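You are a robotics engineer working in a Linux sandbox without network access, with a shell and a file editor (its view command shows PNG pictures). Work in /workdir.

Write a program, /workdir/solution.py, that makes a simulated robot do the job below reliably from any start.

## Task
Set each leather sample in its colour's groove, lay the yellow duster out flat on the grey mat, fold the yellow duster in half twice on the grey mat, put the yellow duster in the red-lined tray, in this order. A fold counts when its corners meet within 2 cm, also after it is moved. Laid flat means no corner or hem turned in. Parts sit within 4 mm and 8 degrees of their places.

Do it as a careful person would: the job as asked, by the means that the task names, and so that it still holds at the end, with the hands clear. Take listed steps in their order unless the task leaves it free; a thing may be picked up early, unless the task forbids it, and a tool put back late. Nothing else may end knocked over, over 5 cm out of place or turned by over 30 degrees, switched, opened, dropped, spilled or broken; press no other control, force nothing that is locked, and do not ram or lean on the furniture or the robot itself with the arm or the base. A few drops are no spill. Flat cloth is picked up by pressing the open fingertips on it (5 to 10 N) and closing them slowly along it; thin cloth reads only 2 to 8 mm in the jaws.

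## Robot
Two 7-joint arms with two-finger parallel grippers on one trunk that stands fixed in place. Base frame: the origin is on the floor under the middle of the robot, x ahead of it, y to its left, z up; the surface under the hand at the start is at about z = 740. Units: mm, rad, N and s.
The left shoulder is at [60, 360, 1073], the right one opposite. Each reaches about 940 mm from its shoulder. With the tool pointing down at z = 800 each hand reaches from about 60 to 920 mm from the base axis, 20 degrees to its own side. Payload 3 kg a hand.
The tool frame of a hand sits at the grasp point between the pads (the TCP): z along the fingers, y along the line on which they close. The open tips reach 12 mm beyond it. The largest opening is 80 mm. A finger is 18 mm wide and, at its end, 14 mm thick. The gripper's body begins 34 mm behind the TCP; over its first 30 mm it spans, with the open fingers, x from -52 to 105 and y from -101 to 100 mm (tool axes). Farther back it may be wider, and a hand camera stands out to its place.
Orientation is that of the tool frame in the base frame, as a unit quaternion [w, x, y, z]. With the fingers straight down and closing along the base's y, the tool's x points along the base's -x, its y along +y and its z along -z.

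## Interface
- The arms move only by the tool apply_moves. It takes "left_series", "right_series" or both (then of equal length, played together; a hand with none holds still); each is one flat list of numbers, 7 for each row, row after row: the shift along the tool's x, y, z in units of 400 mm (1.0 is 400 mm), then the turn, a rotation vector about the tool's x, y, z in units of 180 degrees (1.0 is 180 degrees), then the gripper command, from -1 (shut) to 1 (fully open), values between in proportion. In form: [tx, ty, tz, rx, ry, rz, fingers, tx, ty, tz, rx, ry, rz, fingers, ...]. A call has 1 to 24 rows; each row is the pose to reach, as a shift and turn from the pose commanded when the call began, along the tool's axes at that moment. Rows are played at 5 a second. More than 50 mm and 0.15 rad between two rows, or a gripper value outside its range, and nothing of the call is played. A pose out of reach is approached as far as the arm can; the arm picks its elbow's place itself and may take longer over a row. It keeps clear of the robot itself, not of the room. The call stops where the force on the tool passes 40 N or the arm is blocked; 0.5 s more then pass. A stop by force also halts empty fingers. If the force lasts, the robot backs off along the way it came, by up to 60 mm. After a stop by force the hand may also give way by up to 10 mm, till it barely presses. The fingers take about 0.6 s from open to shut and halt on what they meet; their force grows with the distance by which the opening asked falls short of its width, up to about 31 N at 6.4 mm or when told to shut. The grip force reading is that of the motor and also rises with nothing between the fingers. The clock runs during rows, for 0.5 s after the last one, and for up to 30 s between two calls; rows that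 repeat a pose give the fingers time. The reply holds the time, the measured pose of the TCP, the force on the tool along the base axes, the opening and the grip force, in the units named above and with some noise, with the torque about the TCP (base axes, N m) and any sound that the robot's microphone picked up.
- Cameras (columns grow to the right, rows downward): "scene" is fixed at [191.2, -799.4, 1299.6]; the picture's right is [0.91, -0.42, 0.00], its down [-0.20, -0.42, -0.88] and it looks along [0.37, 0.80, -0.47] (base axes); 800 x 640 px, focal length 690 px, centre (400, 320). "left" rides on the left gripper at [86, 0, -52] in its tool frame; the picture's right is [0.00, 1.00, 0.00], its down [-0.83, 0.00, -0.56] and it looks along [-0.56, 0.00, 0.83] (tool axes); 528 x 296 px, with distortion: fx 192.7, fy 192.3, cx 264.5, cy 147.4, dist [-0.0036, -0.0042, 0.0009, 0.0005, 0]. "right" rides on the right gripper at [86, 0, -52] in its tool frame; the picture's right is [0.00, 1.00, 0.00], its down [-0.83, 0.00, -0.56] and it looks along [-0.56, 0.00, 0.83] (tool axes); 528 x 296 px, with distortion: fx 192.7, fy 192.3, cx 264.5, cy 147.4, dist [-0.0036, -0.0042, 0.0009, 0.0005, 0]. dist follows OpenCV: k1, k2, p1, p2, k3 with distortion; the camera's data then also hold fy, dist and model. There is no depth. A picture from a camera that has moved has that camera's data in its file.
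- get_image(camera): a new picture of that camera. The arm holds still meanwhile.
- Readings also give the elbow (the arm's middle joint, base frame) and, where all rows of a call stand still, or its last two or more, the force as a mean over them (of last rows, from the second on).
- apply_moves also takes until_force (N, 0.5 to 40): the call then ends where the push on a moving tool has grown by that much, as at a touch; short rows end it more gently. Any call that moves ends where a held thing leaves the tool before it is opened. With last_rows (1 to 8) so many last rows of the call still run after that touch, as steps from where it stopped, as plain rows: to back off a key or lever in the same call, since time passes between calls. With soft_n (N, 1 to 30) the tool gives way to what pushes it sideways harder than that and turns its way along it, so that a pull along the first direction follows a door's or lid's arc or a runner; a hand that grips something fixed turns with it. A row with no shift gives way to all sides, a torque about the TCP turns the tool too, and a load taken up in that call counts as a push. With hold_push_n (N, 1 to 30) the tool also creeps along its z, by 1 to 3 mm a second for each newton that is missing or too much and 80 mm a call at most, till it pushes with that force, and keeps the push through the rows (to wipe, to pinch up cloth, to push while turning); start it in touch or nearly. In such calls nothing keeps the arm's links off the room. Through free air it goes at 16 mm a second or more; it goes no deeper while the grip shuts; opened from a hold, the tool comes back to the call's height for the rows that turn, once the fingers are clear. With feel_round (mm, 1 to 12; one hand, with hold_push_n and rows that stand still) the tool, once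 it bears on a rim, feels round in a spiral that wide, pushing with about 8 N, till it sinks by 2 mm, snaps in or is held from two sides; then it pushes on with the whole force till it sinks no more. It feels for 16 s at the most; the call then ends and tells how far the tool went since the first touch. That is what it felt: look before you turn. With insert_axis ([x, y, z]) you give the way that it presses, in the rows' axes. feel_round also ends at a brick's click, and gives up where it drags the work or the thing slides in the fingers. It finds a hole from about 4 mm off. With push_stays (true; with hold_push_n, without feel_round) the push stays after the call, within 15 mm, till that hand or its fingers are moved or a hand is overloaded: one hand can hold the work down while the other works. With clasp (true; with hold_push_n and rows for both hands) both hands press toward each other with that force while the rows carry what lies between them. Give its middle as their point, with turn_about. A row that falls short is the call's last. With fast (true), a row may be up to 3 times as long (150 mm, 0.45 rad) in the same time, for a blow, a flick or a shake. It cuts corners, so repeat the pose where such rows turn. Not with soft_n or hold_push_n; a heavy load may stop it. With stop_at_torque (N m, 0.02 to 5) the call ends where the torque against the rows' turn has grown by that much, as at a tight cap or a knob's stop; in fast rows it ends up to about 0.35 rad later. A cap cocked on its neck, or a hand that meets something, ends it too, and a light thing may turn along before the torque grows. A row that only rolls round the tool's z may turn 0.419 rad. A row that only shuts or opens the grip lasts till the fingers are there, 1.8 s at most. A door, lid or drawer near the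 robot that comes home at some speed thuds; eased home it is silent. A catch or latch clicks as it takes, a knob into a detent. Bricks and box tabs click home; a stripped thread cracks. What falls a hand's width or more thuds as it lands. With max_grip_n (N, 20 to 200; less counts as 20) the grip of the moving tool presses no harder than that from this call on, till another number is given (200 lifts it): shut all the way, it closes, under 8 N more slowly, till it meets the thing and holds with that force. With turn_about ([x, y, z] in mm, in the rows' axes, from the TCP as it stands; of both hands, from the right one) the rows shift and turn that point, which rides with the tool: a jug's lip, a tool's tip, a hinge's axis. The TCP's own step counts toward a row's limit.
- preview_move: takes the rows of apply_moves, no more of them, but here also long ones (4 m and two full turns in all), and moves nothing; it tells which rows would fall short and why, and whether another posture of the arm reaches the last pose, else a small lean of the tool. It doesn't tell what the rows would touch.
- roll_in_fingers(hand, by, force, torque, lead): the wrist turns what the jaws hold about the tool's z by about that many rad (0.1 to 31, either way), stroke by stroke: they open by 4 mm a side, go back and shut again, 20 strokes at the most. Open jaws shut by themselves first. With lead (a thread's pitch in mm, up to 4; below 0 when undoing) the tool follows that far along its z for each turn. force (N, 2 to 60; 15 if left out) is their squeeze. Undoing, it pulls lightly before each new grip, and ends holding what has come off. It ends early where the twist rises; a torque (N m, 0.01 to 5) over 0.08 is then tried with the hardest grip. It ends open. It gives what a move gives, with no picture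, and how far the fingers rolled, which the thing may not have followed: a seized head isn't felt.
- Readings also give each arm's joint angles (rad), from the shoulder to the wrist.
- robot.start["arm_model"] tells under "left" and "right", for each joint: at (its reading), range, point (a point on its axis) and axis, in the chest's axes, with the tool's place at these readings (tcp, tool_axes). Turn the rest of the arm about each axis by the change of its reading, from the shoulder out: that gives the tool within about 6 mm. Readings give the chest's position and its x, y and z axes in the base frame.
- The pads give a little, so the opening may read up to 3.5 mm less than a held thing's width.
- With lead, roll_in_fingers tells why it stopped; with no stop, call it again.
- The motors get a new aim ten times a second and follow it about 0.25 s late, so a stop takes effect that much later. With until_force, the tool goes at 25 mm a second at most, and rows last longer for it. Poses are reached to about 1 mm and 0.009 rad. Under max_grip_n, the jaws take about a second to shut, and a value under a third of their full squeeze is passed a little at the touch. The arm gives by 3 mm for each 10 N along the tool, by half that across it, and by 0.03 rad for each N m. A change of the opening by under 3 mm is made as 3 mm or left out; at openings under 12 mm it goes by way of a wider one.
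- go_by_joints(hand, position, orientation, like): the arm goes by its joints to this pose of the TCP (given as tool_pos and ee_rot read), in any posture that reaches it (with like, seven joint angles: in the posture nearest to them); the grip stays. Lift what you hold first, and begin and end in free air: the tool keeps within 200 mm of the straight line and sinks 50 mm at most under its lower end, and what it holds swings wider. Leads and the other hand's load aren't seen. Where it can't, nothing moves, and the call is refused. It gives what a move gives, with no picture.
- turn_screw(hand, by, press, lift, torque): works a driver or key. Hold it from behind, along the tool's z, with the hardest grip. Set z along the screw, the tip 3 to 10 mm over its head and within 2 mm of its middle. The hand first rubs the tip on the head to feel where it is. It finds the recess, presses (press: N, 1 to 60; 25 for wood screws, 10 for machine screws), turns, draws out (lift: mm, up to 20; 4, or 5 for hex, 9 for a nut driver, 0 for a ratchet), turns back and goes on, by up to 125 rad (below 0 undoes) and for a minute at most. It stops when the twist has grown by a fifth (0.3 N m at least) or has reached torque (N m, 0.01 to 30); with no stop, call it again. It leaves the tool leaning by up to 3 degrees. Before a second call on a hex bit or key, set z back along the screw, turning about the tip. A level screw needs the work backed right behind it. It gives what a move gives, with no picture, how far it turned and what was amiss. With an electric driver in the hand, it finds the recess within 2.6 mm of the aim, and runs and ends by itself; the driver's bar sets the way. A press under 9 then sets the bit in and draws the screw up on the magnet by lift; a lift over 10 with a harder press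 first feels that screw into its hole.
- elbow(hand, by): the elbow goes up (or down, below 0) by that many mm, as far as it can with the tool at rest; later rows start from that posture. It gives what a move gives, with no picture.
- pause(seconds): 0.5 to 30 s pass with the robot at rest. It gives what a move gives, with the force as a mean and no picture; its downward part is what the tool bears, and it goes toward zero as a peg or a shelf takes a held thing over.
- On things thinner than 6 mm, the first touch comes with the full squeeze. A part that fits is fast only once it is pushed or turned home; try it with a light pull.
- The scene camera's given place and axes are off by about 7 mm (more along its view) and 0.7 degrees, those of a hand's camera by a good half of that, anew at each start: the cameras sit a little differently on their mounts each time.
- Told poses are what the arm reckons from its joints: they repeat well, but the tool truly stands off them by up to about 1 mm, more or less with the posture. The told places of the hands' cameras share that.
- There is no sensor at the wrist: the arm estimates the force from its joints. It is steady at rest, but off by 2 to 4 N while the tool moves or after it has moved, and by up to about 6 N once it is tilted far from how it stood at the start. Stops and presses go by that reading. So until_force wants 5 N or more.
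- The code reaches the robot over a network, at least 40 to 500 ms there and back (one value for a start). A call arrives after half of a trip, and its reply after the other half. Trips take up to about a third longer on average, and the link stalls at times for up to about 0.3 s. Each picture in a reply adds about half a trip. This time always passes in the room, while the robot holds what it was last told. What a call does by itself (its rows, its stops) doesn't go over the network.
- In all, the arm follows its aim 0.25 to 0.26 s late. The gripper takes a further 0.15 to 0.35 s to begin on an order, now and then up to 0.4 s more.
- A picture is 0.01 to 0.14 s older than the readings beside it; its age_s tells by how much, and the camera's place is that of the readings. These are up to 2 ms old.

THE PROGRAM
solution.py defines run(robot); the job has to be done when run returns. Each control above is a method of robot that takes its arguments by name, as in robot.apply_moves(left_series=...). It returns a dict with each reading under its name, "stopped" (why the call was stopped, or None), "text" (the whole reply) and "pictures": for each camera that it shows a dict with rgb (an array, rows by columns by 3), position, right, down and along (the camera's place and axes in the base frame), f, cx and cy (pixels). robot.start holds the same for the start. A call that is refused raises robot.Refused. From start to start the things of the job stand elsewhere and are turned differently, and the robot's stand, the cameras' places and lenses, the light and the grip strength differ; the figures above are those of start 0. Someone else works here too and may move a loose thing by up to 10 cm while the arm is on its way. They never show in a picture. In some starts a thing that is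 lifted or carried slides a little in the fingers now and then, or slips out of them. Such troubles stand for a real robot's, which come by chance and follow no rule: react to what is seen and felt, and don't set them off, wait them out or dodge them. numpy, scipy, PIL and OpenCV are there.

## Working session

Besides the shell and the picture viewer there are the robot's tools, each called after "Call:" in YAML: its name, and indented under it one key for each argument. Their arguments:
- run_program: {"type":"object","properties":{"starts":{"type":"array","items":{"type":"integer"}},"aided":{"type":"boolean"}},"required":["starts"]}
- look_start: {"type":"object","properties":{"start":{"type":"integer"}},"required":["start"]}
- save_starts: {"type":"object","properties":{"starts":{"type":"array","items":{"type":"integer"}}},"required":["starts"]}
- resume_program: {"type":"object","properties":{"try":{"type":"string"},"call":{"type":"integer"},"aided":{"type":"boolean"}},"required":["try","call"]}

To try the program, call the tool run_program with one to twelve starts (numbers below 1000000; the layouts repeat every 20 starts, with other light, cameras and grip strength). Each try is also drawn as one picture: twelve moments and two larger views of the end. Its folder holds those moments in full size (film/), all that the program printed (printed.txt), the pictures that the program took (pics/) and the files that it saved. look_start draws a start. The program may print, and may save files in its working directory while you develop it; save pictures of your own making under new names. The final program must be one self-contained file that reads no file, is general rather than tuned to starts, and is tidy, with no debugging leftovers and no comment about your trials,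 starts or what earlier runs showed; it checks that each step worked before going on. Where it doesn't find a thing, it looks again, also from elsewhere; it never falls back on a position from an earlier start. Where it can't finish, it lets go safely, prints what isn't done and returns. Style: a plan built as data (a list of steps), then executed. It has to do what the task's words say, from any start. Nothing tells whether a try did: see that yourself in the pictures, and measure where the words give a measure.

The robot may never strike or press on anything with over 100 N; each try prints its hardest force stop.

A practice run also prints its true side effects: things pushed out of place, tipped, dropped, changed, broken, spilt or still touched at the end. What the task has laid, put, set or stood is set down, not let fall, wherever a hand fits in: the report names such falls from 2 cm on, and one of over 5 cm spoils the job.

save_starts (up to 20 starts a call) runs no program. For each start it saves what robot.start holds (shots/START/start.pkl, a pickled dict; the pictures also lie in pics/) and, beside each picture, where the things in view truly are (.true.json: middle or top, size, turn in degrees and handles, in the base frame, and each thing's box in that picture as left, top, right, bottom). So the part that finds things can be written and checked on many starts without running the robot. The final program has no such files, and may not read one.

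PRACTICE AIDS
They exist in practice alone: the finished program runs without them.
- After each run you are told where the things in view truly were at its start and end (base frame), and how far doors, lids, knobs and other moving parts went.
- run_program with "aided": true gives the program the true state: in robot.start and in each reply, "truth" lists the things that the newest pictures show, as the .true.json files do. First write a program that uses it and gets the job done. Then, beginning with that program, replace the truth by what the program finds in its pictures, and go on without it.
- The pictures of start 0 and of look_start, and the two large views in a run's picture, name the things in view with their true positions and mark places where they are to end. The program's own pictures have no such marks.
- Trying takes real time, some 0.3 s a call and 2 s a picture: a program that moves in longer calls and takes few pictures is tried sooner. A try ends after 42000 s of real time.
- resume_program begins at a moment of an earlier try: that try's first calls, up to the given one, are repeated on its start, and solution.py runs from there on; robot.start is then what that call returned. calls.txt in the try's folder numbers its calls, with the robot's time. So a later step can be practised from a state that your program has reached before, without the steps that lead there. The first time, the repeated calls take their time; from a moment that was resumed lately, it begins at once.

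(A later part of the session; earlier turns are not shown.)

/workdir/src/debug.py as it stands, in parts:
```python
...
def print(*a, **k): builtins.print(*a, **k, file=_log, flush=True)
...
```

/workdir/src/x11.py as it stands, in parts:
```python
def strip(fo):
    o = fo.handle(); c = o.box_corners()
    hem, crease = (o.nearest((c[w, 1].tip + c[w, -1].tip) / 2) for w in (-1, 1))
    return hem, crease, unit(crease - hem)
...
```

Call:
run_program:
  starts: [90,91,92,93,94,95,96,97,98,99,86,87]

```text
start 90: the program ran to its end; ended at 2060 s after 944 calls; force stops 2, the hardest at 52 N; side effects: none; picture: runs/133_start90/film.png
truly, at the start (base frame, mm): grooved sample board middle [372.0, -301.0, 746.0], turned -89.0 degrees; tan leather sample middle [614.0, -395.0, 745.0], turned 98.0 degrees; black leather sample middle [505.0, -328.0, 745.0], turned -97.0 degrees; red leather sample middle [650.0, -305.0, 745.0], turned -74.0 degrees; teal leather sample middle [503.0, -227.0, 745.0], turned -101.0 degrees; brown studded leather sample middle [508.0, -392.0, 745.0], turned -93.0 degrees; silver glitter leather sample middle [506.0, -276.0, 745.0], turned -86.0 degrees; pink glitter leather sample middle [661.0, -217.0, 745.0], turned 118.0 degrees; yellow duster middle [635.0, 324.0, 758.0], its own corners [[706.0, 389.0, 741.0], [740.0, 311.0, 741.0], [557.0, 344.0, 741.0], [574.0, 384.0, 741.0]], 24% lying open; grey mat top [467.0, 10.0, 742.0], turned 90.0 degrees; cloth tray top [368.0, 325.0, 744.0], turned -90.0 degrees; sample leaflet middle [827.0, -231.0, 873.0], turned -91.0 degrees; red-lined tray middle [368.0, 325.0, 752.0], turned -90.0 degrees; folded teal t-shirt middle [423.0, -552.0, 771.0], turned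 -89.0 degrees; blue-lined tray middle [632.0, -555.0, 750.0], turned -90.0 degrees; folded teal t-shirt middle [426.0, -548.0, 750.0], turned -91.0 degrees
truly, at the end (base frame, mm): grooved sample board middle [372.0, -298.0, 746.0], turned -89.0 degrees; tan leather sample middle [372.0, -223.0, 753.0], turned -89.0 degrees; black leather sample middle [371.0, -248.0, 753.0], turned -89.0 degrees; red leather sample middle [371.0, -273.0, 753.0], turned -88.0 degrees; teal leather sample middle [371.0, -298.0, 753.0], turned -88.0 degrees; brown studded leather sample middle [372.0, -324.0, 753.0], turned -89.0 degrees; silver glitter leather sample middle [373.0, -348.0, 753.0], turned -89.0 degrees; pink glitter leather sample middle [374.0, -373.0, 753.0], turned -90.0 degrees; yellow duster middle [352.0, 323.0, 748.0], its own corners [[418.0, 249.0, 745.0], [409.0, 245.0, 745.0], [413.0, 248.0, 755.0], [417.0, 247.0, 756.0]], 26% lying open; grey mat top [467.0, 10.0, 742.0], turned 90.0 degrees; cloth tray top [368.0, 325.0, 744.0], turned -90.0 degrees; folded teal t-shirt middle [423.0, -552.0, 771.0], turned -89.0 degrees; folded teal t-shirt middle [426.0, -548.0, 750.0], turned -91.0 degrees; red-lined tray middle [368.0, 325.0, 752.0], turned -90.0 degrees; blue-lined tray middle [632.0, -555.0, 750.0], turned -90.0 degrees; pink tin middle [407.0, -755.0, 755.0], turned -90.0 degrees
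Could not lay the duster out flat on the mat yet: the fingers did not catch the cloth
The job is done.

start 91: the program ran to its end; ended at 3787 s after 1801 calls; force stops 5, the hardest at 56 N; side effects: none; picture: runs/133_start91/film.png
truly, at the start (base frame, mm): grooved sample board middle [393.0, -357.0, 746.0], turned -93.0 degrees; tan leather sample middle [653.0, -246.0, 747.0], turned 10.0 degrees; black leather sample middle [545.0, -410.0, 745.0], turned -144.0 degrees; red leather sample middle [682.0, -372.0, 745.0], turned 88.0 degrees; teal leather sample middle [573.0, -249.0, 746.0], turned -123.0 degrees; brown studded leather sample middle [655.0, -444.0, 745.0], turned -78.0 degrees; silver glitter leather sample middle [602.0, -327.0, 745.0], turned -103.0 degrees; pink glitter leather sample middle [742.0, -276.0, 745.0], turned 170.0 degrees; yellow duster middle [680.0, 304.0, 756.0], its own corners [[787.0, 344.0, 741.0], [781.0, 276.0, 757.0], [591.0, 284.0, 741.0], [663.0, 390.0, 742.0]], 27% lying open; grey mat top [517.0, -40.0, 742.0], turned 90.0 degrees; cloth tray top [418.0, 291.0, 744.0], turned -90.0 degrees; red-lined tray middle [418.0, 291.0, 752.0], turned -90.0 degrees
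truly, at the end (base frame, mm): grooved sample board middle [392.0, -356.0, 746.0], turned -93.0 degrees; tan leather sample middle [396.0, -281.0, 753.0], turned -93.0 degrees; black leather sample middle [395.0, -306.0, 753.0], turned -93.0 degrees; red leather sample middle [393.0, -331.0, 753.0], turned -93.0 degrees; teal leather sample middle [392.0, -356.0, 753.0], turned -94.0 degrees; brown studded leather sample middle [391.0, -381.0, 753.0], turned -94.0 degrees; silver glitter leather sample middle [390.0, -406.0, 753.0], turned -94.0 degrees; pink glitter leather sample middle [387.0, -431.0, 753.0], turned -93.0 degrees; yellow duster middle [404.0, 293.0, 748.0], its own corners [[470.0, 221.0, 746.0], [470.0, 222.0, 747.0], [479.0, 230.0, 757.0], [473.0, 232.0, 762.0]], 26% lying open; grey mat top [517.0, -40.0, 742.0], turned 90.0 degrees; cloth tray top [418.0, 291.0, 744.0], turned -90.0 degrees; folded teal t-shirt middle [472.0, -602.0, 771.0], turned -89.0 degrees; red-lined tray middle [418.0, 291.0, 752.0], turned -90.0 degrees; folded teal t-shirt middle [475.0, -598.0, 750.0], turned -91.0 degrees; blue-lined tray middle [682.0, -605.0, 750.0], turned -90.0 degrees; pink tin middle [457.0, -805.0, 755.0], turned -90.0 degrees
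Could not fold it in half again yet: stopped in row 2 (right hand): the force on the tool passed its limit at 49 N (the readings are from after the stop) (hand on the other arm); the commanded pose is now the measured one
While letting go: stopped in row 5 (left hand): the force on the tool passed its limit at 48 N (the readings are from after the stop) (hand on the other arm); the commanded pose is now the measured one
While letting go: stopped in row 7 (left hand): the force on the tool passed its limit at 49 N (the readings are from after the stop) (hand on the other arm); the commanded pose is now the measured one
Could not fold it in half again yet: stopped in row 1 (left hand): the force on the tool passed its limit at 52 N (the readings are from after the stop) (hand on the other arm); the commanded pose is now the measured one
The job is done.

start 92: the program ran to its end; ended at 6927 s after 2924 calls; force stops 8, the hardest at 81 N; side effects: none; picture: runs/133_start92/film.png
truly, at the start (base frame, mm): grooved sample board middle [358.0, -151.0, 748.0], turned 107.0 degrees; tan leather sample middle [635.0, -360.0, 745.0], turned 64.0 degrees; black leather sample middle [515.0, -279.0, 745.0], turned -91.0 degrees; red leather sample middle [630.0, -275.0, 745.0], turned 91.0 degrees; teal leather sample middle [551.0, -185.0, 745.0], turned -93.0 degrees; brown studded leather sample middle [495.0, -333.0, 745.0], turned -116.0 degrees; silver glitter leather sample middle [548.0, -241.0, 745.0], turned -88.0 degrees; pink glitter leather sample middle [647.0, -195.0, 745.0], turned 137.0 degrees; yellow duster middle [670.0, 343.0, 758.0], its own corners [[750.0, 363.0, 741.0], [762.0, 293.0, 752.0], [581.0, 367.0, 741.0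], [661.0, 433.0, 741.0]], 25% lying open; grey mat top [467.0, 60.0, 742.0], turned 90.0 degrees; cloth tray top [373.0, 379.0, 744.0], turned -86.0 degrees; red-lined tray middle [373.0, 379.0, 752.0], turned -86.0 degrees; sample leaflet middle [817.0, -173.0, 873.0], turned -90.0 degrees; folded teal t-shirt middle [422.0, -502.0, 771.0], turned -89.0 degrees; folded teal t-shirt middle [425.0, -498.0, 750.0], turned -91.0 degrees
truly, at the end (base frame, mm): grooved sample board middle [355.0, -194.0, 748.0], turned 103.0 degrees; tan leather sample middle [373.0, -266.0, 753.0], turned 104.0 degrees; black leather sample middle [367.0, -242.0, 754.0], turned 103.0 degrees; red leather sample middle [360.0, -218.0, 754.0], turned 103.0 degrees; teal leather sample middle [354.0, -194.0, 754.0], turned 103.0 degrees; brown studded leather sample middle [350.0, -170.0, 755.0], turned 103.0 degrees; silver glitter leather sample middle [344.0, -145.0, 755.0], turned 103.0 degrees; pink glitter leather sample middle [339.0, -121.0, 755.0], turned 103.0 degrees; yellow duster middle [364.0, 382.0, 748.0], its own corners [[442.0, 327.0, 749.0], [435.0, 337.0, 755.0], [435.0, 323.0, 760.0], [445.0, 326.0, 745.0]], 25% lying open; grey mat top [467.0, 60.0, 742.0], turned 90.0 degrees; cloth tray top [373.0, 379.0, 744.0], turned -86.0 degrees; folded teal t-shirt middle [422.0, -502.0, 771.0], turned -89.0 degrees; folded teal t-shirt middle [425.0, -498.0, 750.0], turned -91.0 degrees; red-lined tray middle [373.0, 379.0, 752.0], turned -86.0 degrees; blue-lined tray middle [632.0, -505.0, 750.0], turned -90.0 degrees; pink tin middle [407.0, -705.0, 755.0], turned -90.0 degrees
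Could not lay the duster out flat on the mat yet: no second corner has come free
Could not lay the duster out flat on the mat yet: no second corner has come free
Could not lay the duster out flat on the mat yet: the fingers did not catch the cloth
The job is done.

start 93: the program ran to its end; ended at 1146 s after 577 calls; force stops 0; side effects: none; picture: runs/133_start93/film.png
truly, at the start (base frame, mm): grooved sample board middle [350.0, -280.0, 748.0], turned 74.0 degrees; tan leather sample middle [614.0, -340.0, 745.0], turned -93.0 degrees; black leather sample middle [512.0, -381.0, 745.0], turned -87.0 degrees; red leather sample middle [638.0, -387.0, 745.0], turned -76.0 degrees; teal leather sample middle [519.0, -248.0, 747.0], turned 5.0 degrees; brown studded leather sample middle [637.0, -441.0, 745.0], turned -74.0 degrees; silver glitter leather sample middle [499.0, -322.0, 745.0], turned -89.0 degrees; pink glitter leather sample middle [606.0, -272.0, 745.0], turned 128.0 degrees; yellow duster middle [657.0, 306.0, 757.0], its own corners [[749.0, 353.0, 741.0], [752.0, 269.0, 741.0], [562.0, 304.0, 742.0], [643.0, 391.0, 741.0]], 26% lying open; grey mat top [467.0, -40.0, 742.0], turned 90.0 degrees; cloth tray top [369.0, 273.0, 744.0], turned -94.0 degrees; sample leaflet middle [813.0, -262.0, 873.0], turned -88.0 degrees; folded teal t-shirt middle [422.0, -602.0, 771.0], turned -89.0 degrees; folded teal t-shirt middle [425.0, -598.0, 750.0], turned -91.0 degrees; blue-lined tray middle [632.0, -605.0, 750.0], turned -90.0 degrees; red-lined tray middle [369.0, 273.0, 752.0], turned -94.0 degrees
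truly, at the end (base frame, mm): grooved sample board middle [351.0, -290.0, 748.0], turned 75.0 degrees; tan leather sample middle [331.0, -363.0, 753.0], turned 75.0 degrees; black leather sample middle [337.0, -338.0, 754.0], turned 74.0 degrees; red leather sample middle [344.0, -314.0, 754.0], turned 75.0 degrees; teal leather sample middle [350.0, -291.0, 754.0], turned 75.0 degrees; brown studded leather sample middle [357.0, -266.0, 755.0], turned 74.0 degrees; silver glitter leather sample middle [365.0, -242.0, 755.0], turned 75.0 degrees; pink glitter leather sample middle [370.0, -218.0, 755.0], turned 75.0 degrees; yellow duster middle [350.0, 273.0, 748.0], its own corners [[416.0, 197.0, 746.0], [405.0, 196.0, 758.0], [401.0, 195.0, 757.0], [405.0, 195.0, 745.0]], 25% lying open; grey mat top [467.0, -40.0, 742.0], turned 90.0 degrees; cloth tray top [369.0, 273.0, 744.0], turned -94.0 degrees; folded teal t-shirt middle [422.0, -602.0, 771.0], turned -89.0 degrees; folded teal t-shirt middle [425.0, -598.0, 750.0], turned -91.0 degrees; red-lined tray middle [369.0, 273.0, 752.0], turned -94.0 degrees; blue-lined tray middle [632.0, -605.0, 750.0], turned -90.0 degrees; pink tin middle [407.0, -805.0, 755.0], turned -90.0 degrees
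The job is done.

start 94: the program ran to its end; ended at 1667 s after 805 calls; force stops 1, the hardest at 54 N; side effects: none; picture: runs/133_start94/film.png
truly, at the start (base frame, mm): grooved sample board middle [437.0, -406.0, 746.0], turned -86.0 degrees; tan leather sample middle [694.0, -361.0, 745.0], turned -108.0 degrees; black leather sample middle [566.0, -384.0, 745.0], turned -82.0 degrees; red leather sample middle [716.0, -425.0, 745.0], turned 70.0 degrees; teal leather sample middle [751.0, -518.0, 745.0], turned 101.0 degrees; brown studded leather sample middle [584.0, -458.0, 745.0], turned -117.0 degrees; silver glitter leather sample middle [780.0, -306.0, 745.0], turned 167.0 degrees; pink glitter leather sample middle [592.0, -324.0, 745.0], turned 58.0 degrees; yellow duster middle [769.0, 220.0, 755.0], its own corners [[852.0, 267.0, 741.0], [867.0, 185.0, 750.0], [679.0, 217.0, 741.0], [746.0, 313.0, 741.0]], 27% lying open; grey mat top [567.0, -90.0, 742.0], turned 90.0 degrees; cloth tray top [478.0, 209.0, 744.0], turned -91.0 degrees; red-lined tray middle [478.0, 209.0, 752.0], turned -91.0 degrees; folded teal t-shirt middle [523.0, -652.0, 771.0], turned -89.0 degrees; folded teal t-shirt middle [526.0, -648.0, 750.0], turned -91.0 degrees
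truly, at the end (base frame, mm): grooved sample board middle [437.0, -406.0, 746.0], turned -86.0 degrees; tan leather sample middle [431.0, -331.0, 753.0], turned -85.0 degrees; black leather sample middle [433.0, -356.0, 753.0], turned -86.0 degrees; red leather sample middle [435.0, -380.0, 753.0], turned -86.0 degrees; teal leather sample middle [437.0, -406.0, 753.0], turned -86.0 degrees; brown studded leather sample middle [439.0, -431.0, 753.0], turned -86.0 degrees; silver glitter leather sample middle [441.0, -456.0, 753.0], turned -85.0 degrees; pink glitter leather sample middle [442.0, -481.0, 753.0], turned -86.0 degrees; yellow duster middle [474.0, 218.0, 747.0], its own corners [[553.0, 155.0, 745.0], [551.0, 156.0, 745.0], [546.0, 155.0, 755.0], [553.0, 159.0, 747.0]], 26% lying open; grey mat top [567.0, -90.0, 742.0], turned 90.0 degrees; cloth tray top [478.0, 209.0, 744.0], turned -91.0 degrees; folded teal t-shirt middle [523.0, -652.0, 771.0], turned -89.0 degrees; folded teal t-shirt middle [526.0, -648.0, 750.0], turned -91.0 degrees; red-lined tray middle [478.0, 209.0, 752.0], turned -91.0 degrees; blue-lined tray middle [732.0, -655.0, 750.0], turned -90.0 degrees; pink tin middle [507.0, -855.0, 755.0], turned -90.0 degrees
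Could not lay the duster out flat on the mat yet: no second corner has come free
The job is done.

start 95: the program ran to its end; ended at 5305 s after 2377 calls; force stops 0; side effects: none; picture: runs/133_start95/film.png
truly, at the start (base frame, mm): grooved sample board middle [483.0, -407.0, 746.0], turned -92.0 degrees; tan leather sample middle [744.0, -396.0, 745.0], turned -101.0 degrees; black leather sample middle [760.0, -529.0, 745.0], turned -78.0 degrees; red leather sample middle [738.0, -470.0, 745.0], turned -88.0 degrees; teal leather sample middle [617.0, -321.0, 745.0], turned -80.0 degrees; brown studded leather sample middle [610.0, -467.0, 745.0], turned -81.0 degrees; silver glitter leather sample middle [612.0, -385.0, 745.0], turned -61.0 degrees; pink glitter leather sample middle [758.0, -342.0, 745.0], turned -82.0 degrees; yellow duster middle [734.0, 233.0, 755.0], its own corners [[827.0, 280.0, 741.0], [839.0, 195.0, 753.0], [641.0, 223.0, 741.0], [668.0, 307.0, 742.0]], 29% lying open; grey mat top [567.0, -90.0, 742.0], turned 90.0 degrees; cloth tray top [480.0, 243.0, 744.0], turned -90.0 degrees; red-lined tray middle [480.0, 243.0, 752.0], turned -90.0 degrees; folded teal t-shirt middle [523.0, -652.0, 771.0], turned -89.0 degrees; folded teal t-shirt middle [526.0, -648.0, 750.0], turned -91.0 degrees
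truly, at the end (base frame, mm): grooved sample board middle [483.0, -406.0, 746.0], turned -92.0 degrees; tan leather sample middle [484.0, -331.0, 753.0], turned -91.0 degrees; black leather sample middle [484.0, -357.0, 753.0], turned -91.0 degrees; red leather sample middle [482.0, -382.0, 753.0], turned -91.0 degrees; teal leather sample middle [482.0, -407.0, 753.0], turned -91.0 degrees; brown studded leather sample middle [481.0, -432.0, 753.0], turned -91.0 degrees; silver glitter leather sample middle [481.0, -456.0, 753.0], turned -91.0 degrees; pink glitter leather sample middle [479.0, -482.0, 753.0], turned -91.0 degrees; yellow duster middle [470.0, 242.0, 748.0], its own corners [[537.0, 183.0, 762.0], [546.0, 181.0, 756.0], [543.0, 177.0, 745.0], [539.0, 178.0, 744.0]], 25% lying open; grey mat top [567.0, -90.0, 742.0], turned 90.0 degrees; cloth tray top [480.0, 243.0, 744.0], turned -90.0 degrees; folded teal t-shirt middle [523.0, -652.0, 771.0], turned -89.0 degrees; red-lined tray middle [480.0, 243.0, 752.0], turned -90.0 degrees; folded teal t-shirt middle [526.0, -648.0, 750.0], turned -91.0 degrees; blue-lined tray middle [732.0, -655.0, 750.0], turned -90.0 degrees; pink tin middle [507.0, -855.0, 755.0], turned -90.0 degrees
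Could not lay the duster out flat on the mat yet: no second corner has come free
The job is done.

start 96: the program ran to its end; ended at 1644 s after 768 calls; force stops 0; side effects: none; picture: runs/133_start96/film.png
truly, at the start (base frame, mm): grooved sample board middle [436.0, -349.0, 746.0], turned -99.0 degrees; tan leather sample middle [782.0, -367.0, 745.0], turned -7.0 degrees; black leather sample middle [678.0, -360.0, 745.0], turned -97.0 degrees; red leather sample middle [718.0, -431.0, 745.0], turned -154.0 degrees; teal leather sample middle [615.0, -268.0, 745.0], turned 87.0 degrees; brown studded leather sample middle [595.0, -431.0, 745.0], turned -63.0 degrees; silver glitter leather sample middle [573.0, -329.0, 745.0], turned -112.0 degrees; pink glitter leather sample middle [768.0, -253.0, 745.0], turned -67.0 degrees; yellow duster middle [737.0, 269.0, 755.0], its own corners [[837.0, 312.0, 741.0], [833.0, 228.0, 741.0], [636.0, 282.0, 742.0], [750.0, 336.0, 748.0]], 26% lying open; grey mat top [567.0, -40.0, 742.0], turned 90.0 degrees; cloth tray top [476.0, 278.0, 744.0], turned -97.0 degrees; red-lined tray middle [476.0, 278.0, 752.0], turned -97.0 degrees; folded teal t-shirt middle [523.0, -602.0, 771.0], turned -89.0 degrees; folded teal t-shirt middle [526.0, -598.0, 750.0], turned -91.0 degrees
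truly, at the end (base frame, mm): grooved sample board middle [436.0, -349.0, 746.0], turned -99.0 degrees; tan leather sample middle [448.0, -276.0, 753.0], turned -99.0 degrees; black leather sample middle [443.0, -300.0, 753.0], turned -99.0 degrees; red leather sample middle [439.0, -325.0, 753.0], turned -98.0 degrees; teal leather sample middle [435.0, -350.0, 753.0], turned -99.0 degrees; brown studded leather sample middle [432.0, -374.0, 753.0], turned -100.0 degrees; silver glitter leather sample middle [428.0, -398.0, 753.0], turned -99.0 degrees; pink glitter leather sample middle [425.0, -423.0, 753.0], turned -99.0 degrees; yellow duster middle [465.0, 287.0, 748.0], its own corners [[532.0, 215.0, 745.0], [529.0, 216.0, 745.0], [529.0, 218.0, 751.0], [537.0, 220.0, 756.0]], 25% lying open; grey mat top [567.0, -40.0, 742.0], turned 90.0 degrees; cloth tray top [476.0, 278.0, 744.0], turned -97.0 degrees; folded teal t-shirt middle [523.0, -602.0, 771.0], turned -89.0 degrees; red-lined tray middle [476.0, 278.0, 752.0], turned -97.0 degrees; folded teal t-shirt middle [526.0, -598.0, 750.0], turned -91.0 degrees; pink tin middle [507.0, -805.0, 755.0], turned -90.0 degrees; blue-lined tray middle [732.0, -605.0, 750.0], turned -90.0 degrees
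The job is done.

start 97: the program ran to its end; ended at 6253 s after 2848 calls; force stops 1, the hardest at 54 N; side effects: none; picture: runs/133_start97/film.png
truly, at the start (base frame, mm): grooved sample board middle [455.0, -207.0, 748.0], turned 109.0 degrees; tan leather sample middle [721.0, -306.0, 745.0], turned -86.0 degrees; black leather sample middle [648.0, -363.0, 745.0], turned 3.0 degrees; red leather sample middle [726.0, -351.0, 745.0], turned -96.0 degrees; teal leather sample middle [716.0, -422.0, 745.0], turned -35.0 degrees; brown studded leather sample middle [557.0, -373.0, 745.0], turned -47.0 degrees; silver glitter leather sample middle [623.0, -258.0, 745.0], turned -69.0 degrees; pink glitter leather sample middle [785.0, -120.0, 745.0], turned 2.0 degrees; yellow duster middle [738.0, 325.0, 758.0], its own corners [[808.0, 362.0, 741.0], [825.0, 292.0, 745.0], [664.0, 362.0, 741.0], [753.0, 414.0, 741.0]], 22% lying open; grey mat top [567.0, 10.0, 742.0], turned 90.0 degrees; cloth tray top [481.0, 327.0, 744.0], turned -85.0 degrees; red-lined tray middle [481.0, 327.0, 752.0], turned -85.0 degrees
truly, at the end (base frame, mm): grooved sample board middle [451.0, -259.0, 748.0], turned 102.0 degrees; tan leather sample middle [468.0, -331.0, 753.0], turned 103.0 degrees; black leather sample middle [463.0, -307.0, 754.0], turned 103.0 degrees; red leather sample middle [458.0, -282.0, 754.0], turned 103.0 degrees; teal leather sample middle [451.0, -258.0, 754.0], turned 102.0 degrees; brown studded leather sample middle [447.0, -234.0, 754.0], turned 102.0 degrees; silver glitter leather sample middle [441.0, -210.0, 755.0], turned 102.0 degrees; pink glitter leather sample middle [435.0, -186.0, 755.0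], turned 102.0 degrees; yellow duster middle [466.0, 323.0, 747.0], its own corners [[543.0, 258.0, 748.0], [536.0, 258.0, 747.0], [532.0, 253.0, 751.0], [542.0, 257.0, 748.0]], 26% lying open; grey mat top [567.0, 10.0, 742.0], turned 90.0 degrees; cloth tray top [481.0, 327.0, 744.0], turned -85.0 degrees; folded teal t-shirt middle [522.0, -552.0, 771.0], turned -89.0 degrees; red-lined tray middle [481.0, 327.0, 752.0], turned -85.0 degrees; folded teal t-shirt middle [525.0, -548.0, 750.0], turned -91.0 degrees; pink tin middle [507.0, -755.0, 755.0], turned -90.0 degrees; blue-lined tray middle [732.0, -555.0, 750.0], turned -90.0 degrees
Could not lay the duster out flat on the mat yet: the fingers did not catch the cloth
Could not lay the duster out flat on the mat yet: stopped in row 1 (left hand): the force on the tool passed its limit at 54 N (the readings are from after the stop); the commanded pose is now the measured one
The job is done.

start 98: the program ran to its end; ended at 751 s after 379 calls; force stops 0; side effects: none; picture: runs/133_start98/film.png
truly, at the start (base frame, mm): grooved sample board middle [446.0, -352.0, 746.0], turned -90.0 degrees; tan leather sample middle [757.0, -364.0, 745.0], turned 93.0 degrees; black leather sample middle [629.0, -400.0, 745.0], turned -88.0 degrees; red leather sample middle [751.0, -441.0, 745.0], turned 83.0 degrees; teal leather sample middle [598.0, -272.0, 745.0], turned -99.0 degrees; brown studded leather sample middle [632.0, -448.0, 745.0], turned 84.0 degrees; silver glitter leather sample middle [572.0, -362.0, 745.0], turned -86.0 degrees; pink glitter leather sample middle [724.0, -271.0, 745.0], turned 68.0 degrees; yellow duster middle [738.0, 257.0, 756.0], its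 own corners [[821.0, 305.0, 741.0], [831.0, 221.0, 747.0], [648.0, 252.0, 741.0], [727.0, 352.0, 741.0]], 27% lying open; grey mat top [567.0, -40.0, 742.0], turned 90.0 degrees; cloth tray top [477.0, 287.0, 744.0], turned -89.0 degrees; red-lined tray middle [477.0, 287.0, 752.0], turned -89.0 degrees; folded teal t-shirt middle [522.0, -602.0, 771.0], turned -89.0 degrees; sample leaflet middle [934.0, -328.0, 873.0], turned -90.0 degrees; folded teal t-shirt middle [525.0, -598.0, 750.0], turned -91.0 degrees; blue-lined tray middle [732.0, -605.0, 750.0], turned -90.0 degrees
truly, at the end (base frame, mm): grooved sample board middle [447.0, -350.0, 746.0], turned -90.0 degrees; tan leather sample middle [447.0, -275.0, 753.0], turned -90.0 degrees; black leather sample middle [448.0, -300.0, 753.0], turned -90.0 degrees; red leather sample middle [447.0, -325.0, 753.0], turned -90.0 degrees; teal leather sample middle [446.0, -349.0, 753.0], turned -89.0 degrees; brown studded leather sample middle [447.0, -375.0, 753.0], turned -90.0 degrees; silver glitter leather sample middle [447.0, -400.0, 753.0], turned -90.0 degrees; pink glitter leather sample middle [447.0, -425.0, 753.0], turned -91.0 degrees; yellow duster middle [463.0, 287.0, 747.0], its own corners [[537.0, 220.0, 745.0], [533.0, 215.0, 747.0], [522.0, 214.0, 758.0], [530.0, 219.0, 745.0]], 25% lying open; grey mat top [567.0, -40.0, 742.0], turned 90.0 degrees; cloth tray top [477.0, 287.0, 744.0], turned -89.0 degrees; folded teal t-shirt middle [522.0, -602.0, 771.0], turned -89.0 degrees; red-lined tray middle [477.0, 287.0, 752.0], turned -89.0 degrees; folded teal t-shirt middle [525.0, -598.0, 750.0], turned -91.0 degrees; pink tin middle [507.0, -805.0, 755.0], turned -90.0 degrees; blue-lined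 tray middle [732.0, -605.0, 750.0], turned -90.0 degrees
The job is done.

start 99: the program ran to its end; ended at 886 s after 438 calls; force stops 0; side effects: none; picture: runs/133_start99/film.png
truly, at the start (base frame, mm): grooved sample board middle [427.0, -250.0, 746.0], turned -98.0 degrees; tan leather sample middle [675.0, -212.0, 745.0], turned 105.0 degrees; black leather sample middle [698.0, -359.0, 745.0], turned 58.0 degrees; red leather sample middle [689.0, -291.0, 745.0], turned -81.0 degrees; teal leather sample middle [613.0, -159.0, 745.0], turned 106.0 degrees; brown studded leather sample middle [565.0, -338.0, 745.0], turned -81.0 degrees; silver glitter leather sample middle [566.0, -271.0, 745.0], turned 40.0 degrees; pink glitter leather sample middle [727.0, -108.0, 745.0], turned 171.0 degrees; yellow duster middle [675.0, 364.0, 755.0], its own corners [[762.0, 412.0, 741.0], [770.0, 327.0, 747.0], [592.0, 359.0, 741.0], [661.0, 453.0, 741.0]], 28% lying open; grey mat top [517.0, 60.0, 742.0], turned 90.0 degrees; cloth tray top [439.0, 370.0, 744.0], turned -90.0 degrees; red-lined tray middle [439.0, 370.0, 752.0], turned -90.0 degrees; sample leaflet middle [870.0, -121.0, 873.0], turned -86.0 degrees; folded teal t-shirt middle [473.0, -502.0, 771.0], turned -89.0 degrees; folded teal t-shirt middle [476.0, -498.0, 750.0], turned -91.0 degrees
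truly, at the end (base frame, mm): grooved sample board middle [427.0, -249.0, 746.0], turned -98.0 degrees; tan leather sample middle [438.0, -175.0, 753.0], turned -98.0 degrees; black leather sample middle [435.0, -200.0, 753.0], turned -98.0 degrees; red leather sample middle [430.0, -224.0, 753.0], turned -98.0 degrees; teal leather sample middle [427.0, -249.0, 753.0], turned -97.0 degrees; brown studded leather sample middle [424.0, -274.0, 753.0], turned -98.0 degrees; silver glitter leather sample middle [421.0, -299.0, 753.0], turned -99.0 degrees; pink glitter leather sample middle [418.0, -324.0, 753.0], turned -98.0 degrees; yellow duster middle [427.0, 376.0, 748.0], its own corners [[502.0, 313.0, 755.0], [496.0, 311.0, 745.0], [503.0, 316.0, 748.0], [504.0, 314.0, 755.0]], 24% lying open; grey mat top [517.0, 60.0, 742.0], turned 90.0 degrees; cloth tray top [439.0, 370.0, 744.0], turned -90.0 degrees; folded teal t-shirt middle [473.0, -502.0, 771.0], turned -89.0 degrees; folded teal t-shirt middle [476.0, -498.0, 750.0], turned -91.0 degrees; red-lined tray middle [439.0, 370.0, 752.0], turned -90.0 degrees; pink tin middle [457.0, -705.0, 755.0], turned -90.0 degrees; blue-lined tray middle [682.0, -505.0, 750.0], turned -90.0 degrees
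The job is done.

start 86: the program ran to its end; ended at 757 s after 408 calls; force stops 0; side effects: none; picture: runs/133_start86/film.png
truly, at the start (base frame, mm): grooved sample board middle [345.0, -317.0, 748.0], turned -80.0 degrees; tan leather sample middle [697.0, -302.0, 745.0], turned 176.0 degrees; black leather sample middle [543.0, -418.0, 745.0], turned -80.0 degrees; red leather sample middle [642.0, -485.0, 745.0], turned -106.0 degrees; teal leather sample middle [505.0, -327.0, 745.0], turned -99.0 degrees; brown studded leather sample middle [439.0, -485.0, 745.0], turned -79.0 degrees; silver glitter leather sample middle [499.0, -376.0, 745.0], turned -85.0 degrees; pink glitter leather sample middle [604.0, -336.0, 745.0], turned -35.0 degrees; yellow duster middle [638.0, 241.0, 757.0], its own corners [[724.0, 275.0, 741.0], [723.0, 190.0, 741.0], [563.0, 280.0, 741.0], [645.0, 333.0, 741.0]], 22% lying open; grey mat top [467.0, -90.0, 742.0], turned 90.0 degrees; cloth tray top [387.0, 206.0, 744.0], turned -91.0 degrees; red-lined tray middle [387.0, 206.0, 752.0], turned -91.0 degrees; sample leaflet middle [816.0, -305.0, 873.0], turned -90.0 degrees; folded teal t-shirt middle [423.0, -652.0, 771.0], turned -89.0 degrees; folded teal t-shirt middle [426.0, -648.0, 750.0], turned -91.0 degrees; blue-lined tray middle [632.0, -655.0, 750.0], turned -90.0 degrees
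truly, at the end (base frame, mm): grooved sample board middle [340.0, -335.0, 748.0], turned -83.0 degrees; tan leather sample middle [331.0, -261.0, 755.0], turned -83.0 degrees; black leather sample middle [333.0, -286.0, 755.0], turned -83.0 degrees; red leather sample middle [336.0, -310.0, 755.0], turned -82.0 degrees; teal leather sample middle [338.0, -335.0, 754.0], turned -83.0 degrees; brown studded leather sample middle [341.0, -360.0, 754.0], turned -83.0 degrees; silver glitter leather sample middle [344.0, -384.0, 754.0], turned -83.0 degrees; pink glitter leather sample middle [348.0, -409.0, 753.0], turned -82.0 degrees; yellow duster middle [377.0, 210.0, 747.0], its own corners [[443.0, 142.0, 755.0], [441.0, 138.0, 745.0], [448.0, 138.0, 747.0], [446.0, 142.0, 756.0]], 26% lying open; grey mat top [467.0, -90.0, 742.0], turned 90.0 degrees; cloth tray top [387.0, 206.0, 744.0], turned -91.0 degrees; folded teal t-shirt middle [423.0, -652.0, 771.0], turned -89.0 degrees; folded teal t-shirt middle [426.0, -648.0, 750.0], turned -91.0 degrees; red-lined tray middle [387.0, 206.0, 752.0], turned -91.0 degrees; blue-lined tray middle [632.0, -655.0, 750.0], turned -90.0 degrees; pink tin middle [407.0, -855.0, 755.0], turned -90.0 degrees
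Could not lay the duster out flat on the mat yet: no corner has come free
The job is done.

start 87: the program ran to its end; ended at 3310 s after 1593 calls; force stops 4, the hardest at 81 N; side effects: none; picture: runs/133_start87/film.png
truly, at the start (base frame, mm): grooved sample board middle [369.0, -308.0, 746.0], turned -90.0 degrees; tan leather sample middle [618.0, -331.0, 745.0], turned -99.0 degrees; black leather sample middle [506.0, -332.0, 745.0], turned -90.0 degrees; red leather sample middle [610.0, -214.0, 746.0], turned 174.0 degrees; teal leather sample middle [507.0, -218.0, 745.0], turned -106.0 degrees; brown studded leather sample middle [278.0, -276.0, 745.0], turned -1.0 degrees; silver glitter leather sample middle [496.0, -293.0, 745.0], turned -78.0 degrees; pink glitter leather sample middle [563.0, -394.0, 745.0], turned 97.0 degrees; yellow duster middle [630.0, 337.0, 755.0], its own corners [[705.0, 374.0, 741.0], [728.0, 296.0, 748.0], [556.0, 352.0, 741.0], [573.0, 405.0, 741.0]], 28% lying open; grey mat top [467.0, 10.0, 742.0], turned 90.0 degrees; cloth tray top [377.0, 334.0, 744.0], turned -91.0 degrees; sample leaflet middle [805.0, -232.0, 873.0], turned -86.0 degrees; red-lined tray middle [377.0, 334.0, 752.0], turned -91.0 degrees; blue-lined tray middle [632.0, -555.0, 750.0], turned -90.0 degrees
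truly, at the end (base frame, mm): grooved sample board middle [370.0, -308.0, 746.0], turned -90.0 degrees; tan leather sample middle [370.0, -233.0, 753.0], turned -90.0 degrees; black leather sample middle [369.0, -258.0, 753.0], turned -89.0 degrees; red leather sample middle [368.0, -282.0, 753.0], turned -89.0 degrees; teal leather sample middle [369.0, -308.0, 753.0], turned -90.0 degrees; brown studded leather sample middle [369.0, -333.0, 753.0], turned -90.0 degrees; silver glitter leather sample middle [371.0, -358.0, 753.0], turned -90.0 degrees; pink glitter leather sample middle [371.0, -383.0, 753.0], turned -91.0 degrees; yellow duster middle [364.0, 334.0, 748.0], its own corners [[438.0, 267.0, 746.0], [430.0, 267.0, 758.0], [428.0, 264.0, 758.0], [435.0, 266.0, 745.0]], 25% lying open; grey mat top [467.0, 10.0, 742.0], turned 90.0 degrees; cloth tray top [377.0, 334.0, 744.0], turned -91.0 degrees; folded teal t-shirt middle [422.0, -552.0, 771.0], turned -89.0 degrees; folded teal t-shirt middle [425.0, -548.0, 750.0], turned -91.0 degrees; red-lined tray middle [377.0, 334.0, 752.0], turned -91.0 degrees; blue-lined tray middle [632.0, -555.0, 750.0], turned -90.0 degrees; pink tin middle [407.0, -755.0, 755.0], turned -90.0 degrees
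Could not fold it in half again yet: an arm can't follow the way
The job is done.
```

```bash
cd /workdir && cat > dev/gap.py <<'E'
import numpy as np, itertools, sys, re
for line in sys.stdin:
    if not line.strip(): continue
    n=[float(x) for x in re.findall(r'-?\d+\.?\d*',line)]
    s,c=int(n[0]),np.array(n[1:13]).reshape(4,3)
    d=[np.linalg.norm(a-b) for a,b in itertools.combinations(c,2)]
    h=[np.linalg.norm((a-b)[:2]) for a,b in itertools.combinations(c,2)]
    print(s,'3d %.1f'%max(d),'h %.1f'%max(h),'z %.0f'%np.ptp(c[:,2]), np.round(d,0))
E
python3 dev/gap.py <<'E'
90 [[418.0, 249.0, 745.0], [409.0, 245.0, 745.0], [413.0, 248.0, 755.0], [417.0, 247.0, 756.0]]
91 [[470.0, 221.0, 746.0], [470.0, 222.0, 747.0], [479.0, 230.0, 757.0], [473.0, 232.0, 762.0]]
92 [[442.0, 327.0, 749.0], [435.0, 337.0, 755.0], [435.0, 323.0, 760.0], [445.0, 326.0, 745.0]]
93 [[416.0, 197.0, 746.0], [405.0, 196.0, 758.0], [401.0, 195.0, 757.0], [405.0, 195.0, 745.0]]
94 [[553.0, 155.0, 745.0], [551.0, 156.0, 745.0], [546.0, 155.0, 755.0], [553.0, 159.0, 747.0]]
95 [[537.0, 183.0, 762.0], [546.0, 181.0, 756.0], [543.0, 177.0, 745.0], [539.0, 178.0, 744.0]]
96 [[532.0, 215.0, 745.0], [529.0, 216.0, 745.0], [529.0, 218.0, 751.0], [537.0, 220.0, 756.0]]
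97 [[543.0, 258.0, 748.0], [536.0, 258.0, 747.0], [532.0, 253.0, 751.0], [542.0, 257.0, 748.0]]
98 [[537.0, 220.0, 745.0], [533.0, 215.0, 747.0], [522.0, 214.0, 758.0], [530.0, 219.0, 745.0]]
99 [[502.0, 313.0, 755.0], [496.0, 311.0, 745.0], [503.0, 316.0, 748.0], [504.0, 314.0, 755.0]]
86 [[443.0, 142.0, 755.0], [441.0, 138.0, 745.0], [448.0, 138.0, 747.0], [446.0, 142.0, 756.0]]
87 [[438.0, 267.0, 746.0], [430.0, 267.0, 758.0], [428.0, 264.0, 758.0], [435.0, 266.0, 745.0]]
E
ls runs/133_start91; head -c 1500 runs/133_start91/calls.txt; cat dev/uv.py dev/um.py; grep -n "force" runs/133_start*/calls.txt | grep -v until_force | cut -c1-260 | head -40
```

```text
90 3d 13.7 h 9.8 z 11 [10. 11. 11. 11. 14.  4.]
91 3d 19.6 h 12.7 z 16 [ 1. 17. 20. 16. 18.  8.]
92 3d 18.3 h 14.9 z 15 [14. 14.  5. 15. 18. 18.]
93 3d 18.7 h 15.1 z 13 [16. 19. 11.  4. 13. 13.]
94 3d 12.2 h 8.1 z 10 [ 2. 12.  4. 11.  4. 11.]
95 3d 19.0 h 9.2 z 18 [11. 19. 19. 12. 14.  4.]
96 3d 14.2 h 8.9 z 11 [ 3.  7. 13.  6. 14. 10.]
97 3d 12.4 h 12.1 z 4 [ 7. 12.  1.  8.  6. 11.]
98 3d 20.7 h 16.2 z 13 [ 7. 21.  7. 16.  5. 16.]
99 3d 13.2 h 8.6 z 10 [12.  8.  2.  9. 13.  7.]
86 3d 12.7 h 7.0 z 11 [11. 10.  3.  7. 13. 10.]
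87 3d 15.9 h 10.4 z 13 [14. 16.  3.  4. 14. 15.]
calls.txt
film
film.png
pics
printed.txt
solution.py
1 1.8 s apply_moves
2 3.2 s apply_moves
3 4.8 s apply_moves
4 4.8 s get_image
5 5.9 s apply_moves
6 6.0 s get_image
7 9.0 s apply_moves
8 9.1 s get_image
9 11.7 s apply_moves
10 11.8 s get_image
11 14.6 s apply_moves
12 14.6 s get_image
13 17.8 s apply_moves
14 17.9 s get_image
15 19.7 s apply_moves
16 22.0 s apply_moves
17 23.5 s apply_moves
18 24.9 s apply_moves
19 28.6 s apply_moves
20 29.9 s apply_moves
21 32.8 s apply_moves
22 32.9 s get_image
23 36.1 s apply_moves
24 36.2 s get_image
25 38.8 s apply_moves
26 38.8 s get_image
27 41.6 s apply_moves
28 41.7 s get_image
29 44.9 s apply_moves
30 45.0 s get_image
31 46.8 s apply_moves
32 49.0 s apply_moves
33 50.5 s apply_moves
34 53.7 s apply_moves
35 53.7 s get_image
36 55.9 s apply_moves
37 56.0 s get_image
38 58.1 s apply_moves
39 58.2 s get_image
40 64.5 s apply_moves
41 64.5 s get_image
42 70.7 s apply_moves
43 70.8 s get_image
44 72.1 s apply_moves
45 73.5 s apply_moves
46 75.1 s apply_moves
47 76.2 s apply_moves
48 76.3 s get_image
49 78.5 s apply_moves
50 78.6 s get_image
51 79.9 s apply_moves
52 81.1 s apply_moves
53 82.9 s apply_moves
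54 86.1 s apply_moves
55 88.3 s apply_moves
56 89.2 s apply_moves
57 92.6 s apply_moves
58 92.7 s get_image
59 95.2 s apply_moves
60 95.3 s get_image
61 96.6 s apply_moves
62 97.9 s apply_moves
63 99.5 s apply_moves
64 100.7 s apply_moves
65 100.8 s get_image
66 102.8 s apply_moves
67 102.9 s get_image
68 104.2 s apply_moves
69 105.3 s apply_moves
70 106.9 s apply_moves
71 110.0 s app# usage: uv.py RUN [from_call] -> list outlines of an unaided run's left pictures
import sys,glob,json,os,re
sys.path.insert(0,'/workdir')
import numpy as np, cv2
import importlib.util
run=glob.glob('/workdir/runs/'+sys.argv[1])[0]
sp=importlib.util.spec_from_file_location('S',run+'/solution.py'); S=importlib.util.module_from_spec(sp); sp.loader.exec_module(S)
def views(side='left'):
    for f in sorted(glob.glob(run+f'/pics/*_{side}.png'),key=lambda f:int(os.path.basename(f).split('_')[0])):
        d=json.load(open(f[:-4]+'.json')); d['rgb']=cv2.imread(f)[...,::-1].copy()
        yield int(os.path.basename(f).split('_')[0]),S.View(d,np.zeros(6),np.ones(3))
if __name__=='__main__':
    for n,v in views():
        if n<int(sys.argv[2]): continue
        if v.eye[2]<930: print('(%d)'%n,end=' '); continue
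        o=S.trace_duster(v,744)
        if o is None: continue
        s='[%d %.2f'%(n,o.cover)
        if v.eye[2]<1050: s+=' %dx%d r%d d%.0f'%(*o.box()[1],o.inner_edges(),o.dent()); s='\n'+s
        elif o.cover>0.93: s+=' k%.0f'%o.skew()
        print(s+']',end=' ')
# usage: um.py RUN COLS n,n,n -> crops of an unaided run's pictures
import sys,glob,cv2,numpy as np
sys.path.insert(0,'/workdir/v'); from tile import tile
run=glob.glob('/workdir/runs/'+sys.argv[1])[0]; a=[]
for n in sys.argv[3].split(','):
    f=glob.glob(run+'/pics/%03d_*.png'%int(n))[0]
    im=cv2.imread(f)[...,::-1][20:200,134:394].copy(); cv2.putText(im,n,(2,12),0,0.42,(255,60,255),1); a.append(im)
tile(a,int(sys.argv[2]),'/workdir/v/t.png',1.2)
```

```bash
cd /workdir && awk '{$1="";$2="";print}' runs/133_start{87,92,91}/calls.txt | sort | uniq -c; for s in 87 92 91 97; do echo == $s; cat runs/133_start$s/printed.txt | cut -c1-200; done; nproc; free -g | head -2; ls runs/133_start91/pics | head -5; cat runs/133_start91/pics/004_left.json
```

```text
   5527   s apply_moves
    660   s get_image
    107   s go_by_joints
     24   s pause
== 87
Could not fold it in half again yet: an arm can't follow the way
The job is done.
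== 92
Could not lay the duster out flat on the mat yet: no second corner has come free
Could not lay the duster out flat on the mat yet: no second corner has come free
Could not lay the duster out flat on the mat yet: the fingers did not catch the cloth
The job is done.
== 91
Could not fold it in half again yet: stopped in row 2 (right hand): the force on the tool passed its limit at 49 N (the readings are from after the stop) (hand on the other arm); the commanded pose is
While letting go: stopped in row 5 (left hand): the force on the tool passed its limit at 48 N (the readings are from after the stop) (hand on the other arm); the commanded pose is now the measured on
While letting go: stopped in row 7 (left hand): the force on the tool passed its limit at 49 N (the readings are from after the stop) (hand on the other arm); the commanded pose is now the measured on
Could not fold it in half again yet: stopped in row 1 (left hand): the force on the tool passed its limit at 52 N (the readings are from after the stop) (hand on the other arm); the commanded pose is 
The job is done.
== 97
Could not lay the duster out flat on the mat yet: the fingers did not catch the cloth
Could not lay the duster out flat on the mat yet: stopped in row 1 (left hand): the force on the tool passed its limit at 54 N (the readings are from after the stop); the commanded pose is now the mea
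The job is done.
2
               total        used        free      shared  buff/cache   available
Mem:               3           0           3           0           0           3
000_left.json
000_left.png
000_right.json
000_right.png
000_scene.json
{"position": [539.9, 0.7, 1208.7], "right": [-0.001, 1.0, -0.0001], "down": [0.9815, 0.0011, 0.1916], "along": [0.1916, 0.0001, -0.9815], "f": 192.7, "cx": 264.5, "cy": 147.4, "fy": 192.3, "dist": [-0.0036, -0.0042, 0.0009, 0.0005, 0], "model": "radial", "age_s": 0.056}
```

```bash
cd /workdir && for s in 91 87; do echo "== $s"; python3 dev/uv.py 133_start$s 180; echo; grep -n "go_by\|elbow" runs/133_start$s/calls.txt | cut -d: -f2 | tr '\n' ';'; done
```

```text
== 91
[252 0.24] [255 0.06] [284 0.35] [301 0.82] [323 0.91] [334 0.92] [343 0.93 k1] 
[367 0.45 144x290 r0 d3] (369) (371) 
[408 0.23 150x147 r0 d4] 
[415 0.23 149x147 r0 d4] (418) [461 0.40] [479 0.61] [500 0.84] [521 0.91] [530 0.92] [540 0.93] [549 0.93] 
[572 0.45 145x292 r0 d6] (574) (576) 
[603 0.44 143x290 r0 d7] (605) (607) 
[642 0.24 148x155 r98 d5] 
[649 0.24 147x156 r84 d5] (651) [675 0.42] [694 0.79] [715 0.92] [725 0.92] [734 0.93] 
[757 0.46 144x291 r0 d3] (759) (761) 
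[797 0.16 153x134 r928 d32] 
[813 0.12 126x131 r468 d33] 
[815 0.15 152x132 r349 d19] 
[823 0.16 162x138 r650 d19] [846 0.37] [864 0.70] [884 0.91] [894 0.91] [904 0.92] [924 0.92] [933 0.93] [943 0.94 k-1] 
[965 0.46 144x294 r0 d5] (967) (969) 
[1003 0.22 149x143 r726 d4] 
[1019 0.24 164x148 r220 d35] 
[1026 0.24 165x149 r272 d33] [1051 0.39] [1067 0.73] [1088 0.78] [1108 0.88] [1129 0.89] [1138 0.88] [1147 0.90] [1167 0.91] [1176 0.91] [1186 0.92] [1209 0.49] [1226 0.78] [1247 0.91] [1256 0.92] [1265 0.93] [1285 0.93] [1294 0.93 k11] [1304 0.93] [1324 0.93 k0] [1333 0.94 k0] [1342 0.94 k-1] 
[1365 0.45 144x289 r0 d6] (1367) (1369) 
[1404 0.23 148x147 r990 d4] 
[1420 0.23 148x146 r534 d4] 
[1427 0.23 148x146 r540 d3] [1451 0.39] [1468 0.37] [1470 0.37] [1494 0.32] [1511 0.56] [1531 0.68] [1554 0.30] [1571 0.72] [1591 0.87] [1600 0.87] [1609 0.88] [1635 0.87] [1645 0.88] [1654 0.90] [1674 0.90] [1683 0.91] [1692 0.92] 
[1714 0.45 144x293 r0 d8] (1716) [1737 0.76] [1757 0.92] [1766 0.93 k1] [1775 0.94 k-3] 
[1797 0.46 144x289 r0 d3] (1799) (1801) 
[1835 0.23 151x145 r0 d4] 
[1842 0.23 150x145 r0 d4] (1844) [1848 0.22] 
[1850 0.03 104x44 r0 d7] 
[1853 0.23 150x145 r0 d4] 
[1866 0.24 147x151 r0 d7] 
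[1874 0.24 147x151 r0 d6] (1876) 
119 195.1 s go_by_joints;173 279.8 s go_by_joints;287 530.6 s go_by_joints;355 665.5 s go_by_joints;359 677.5 s go_by_joints;542 1066.3 s go_by_joints;543 1069.7 s go_by_joints;552 1081.2 s go_by_joints;631 1252.6 s go_by_joints;661 1315.6 s go_by_joints;729 1452.9 s go_by_joints;733 1463.9 s go_by_joints;826 1672.3 s go_by_joints;969 1968.0 s go_by_joints;1324 2758.2 s go_by_joints;1328 2770.0 s go_by_joints;1790 3772.5 s go_by_joints;1799 3783.4 s go_by_joints;== 87
[210 0.25] [213 0.04] [243 0.37] [275 0.70] [297 0.88] [306 0.89] [316 0.93] [326 0.93] [336 0.93 k7] 
[358 0.47 155x294 r0 d9] (360) [381 0.79] [403 0.91] [412 0.92] [422 0.94 k-1] 
[444 0.46 145x292 r0 d4] (446) (448) (482) 
[505 0.24 147x147 r367 d3] 
[521 0.24 150x147 r0 d6] 
[529 0.24 149x147 r0 d5] (531) [536 0.24] 
[538 0.03 108x32 r0 d6] 
[541 0.24 150x147 r0 d5] 
[556 0.24 154x147 r352 d6] 
[563 0.24 154x148 r323 d5] [594 0.43] [612 0.81] [633 0.92] [642 0.93] [651 0.94 k7] [661 0.94 k7] [670 0.94 k5] 
[692 0.42 132x300 r0 d6] [712 0.77] [733 0.92] [742 0.93 k4] [752 0.95 k3] [761 0.95 k3] [770 0.95 k3] 
[793 0.51 160x295 r86 d4] (795) [815 0.85] [836 0.88] [845 0.88] [854 0.90] [876 0.84] [896 0.92] [905 0.93] [917 0.95 k4] [937 0.88] [947 0.88] [959 0.91] [982 0.46] [1006 0.79] [1026 0.94 k-0] [1035 0.94 k2] [1044 0.95 k-0] 
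[1066 0.49 159x304 r71 d14] [1086 0.79] [1107 0.93] [1116 0.94 k-1] [1125 0.95 k-5] [1134 0.95 k-6] [1143 0.95 k-6] 
[1165 0.49 156x307 r70 d17] [1185 0.80] [1206 0.93] [1215 0.94 k0] [1224 0.95 k-0] [1244 0.94 k10] [1253 0.95 k9] [1262 0.96 k-0] 
[1286 0.47 147x301 r0 d6] (1288) (1290) (1302) 
[1318 0.46 144x294 r0 d7] (1320) (1322) (1336) 
[1368 0.23 145x149 r0 d2] 
[1376 0.24 146x150 r0 d3] (1378) [1382 0.24] 
[1384 0.05 109x59 r0 d7] 
[1387 0.24 145x149 r0 d2] 
[1402 0.23 146x148 r174 d6] 
[1409 0.24 147x150 r150 d8] [1445 0.39] [1462 0.42] [1465 0.42] [1489 0.47] [1508 0.68] [1529 0.93 k8] [1538 0.93 k12] [1547 0.94 k3] [1556 0.94 k3] [1565 0.95 k2] 
[1587 0.47 145x294 r0 d4] (1589) (1591) (1603) 
[1626 0.24 151x146 r0 d5] 
[1633 0.24 150x145 r0 d4] (1635) [1639 0.17] 
[1644 0.24 150x147 r0 d5] 
[1658 0.24 149x148 r1 d3] 
[1665 0.24 148x148 r0 d4] (1667) 
92 145.2 s go_by_joints;146 227.7 s go_by_joints;173 277.1 s go_by_joints;447 860.7 s go_by_joints;480 920.9 s go_by_joints;497 958.9 s go_by_joints;726 1464.8 s go_by_joints;809 1637.6 s go_by_joints;846 1714.5 s go_by_joints;849 1722.2 s go_by_joints;877 1779.5 s go_by_joints;887 1798.0 s go_by_joints;890 1805.8 s go_by_joints;1208 2505.7 s go_by_joints;1209 2508.0 s go_by_joints;1240 2564.2 s go_by_joints;1243 2576.1 s go_by_joints;1250 2585.2 s go_by_joints;1292 2677.1 s go_by_joints;1298 2689.3 s go_by_joints;1323 2736.5 s go_by_joints;1427 2975.2 s go_by_joints;1430 2986.2 s go_by_joints;1506 3149.1 s go_by_joints;1543 3222.8 s go_by_joints;1576 3286.1 s go_by_joints;
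```

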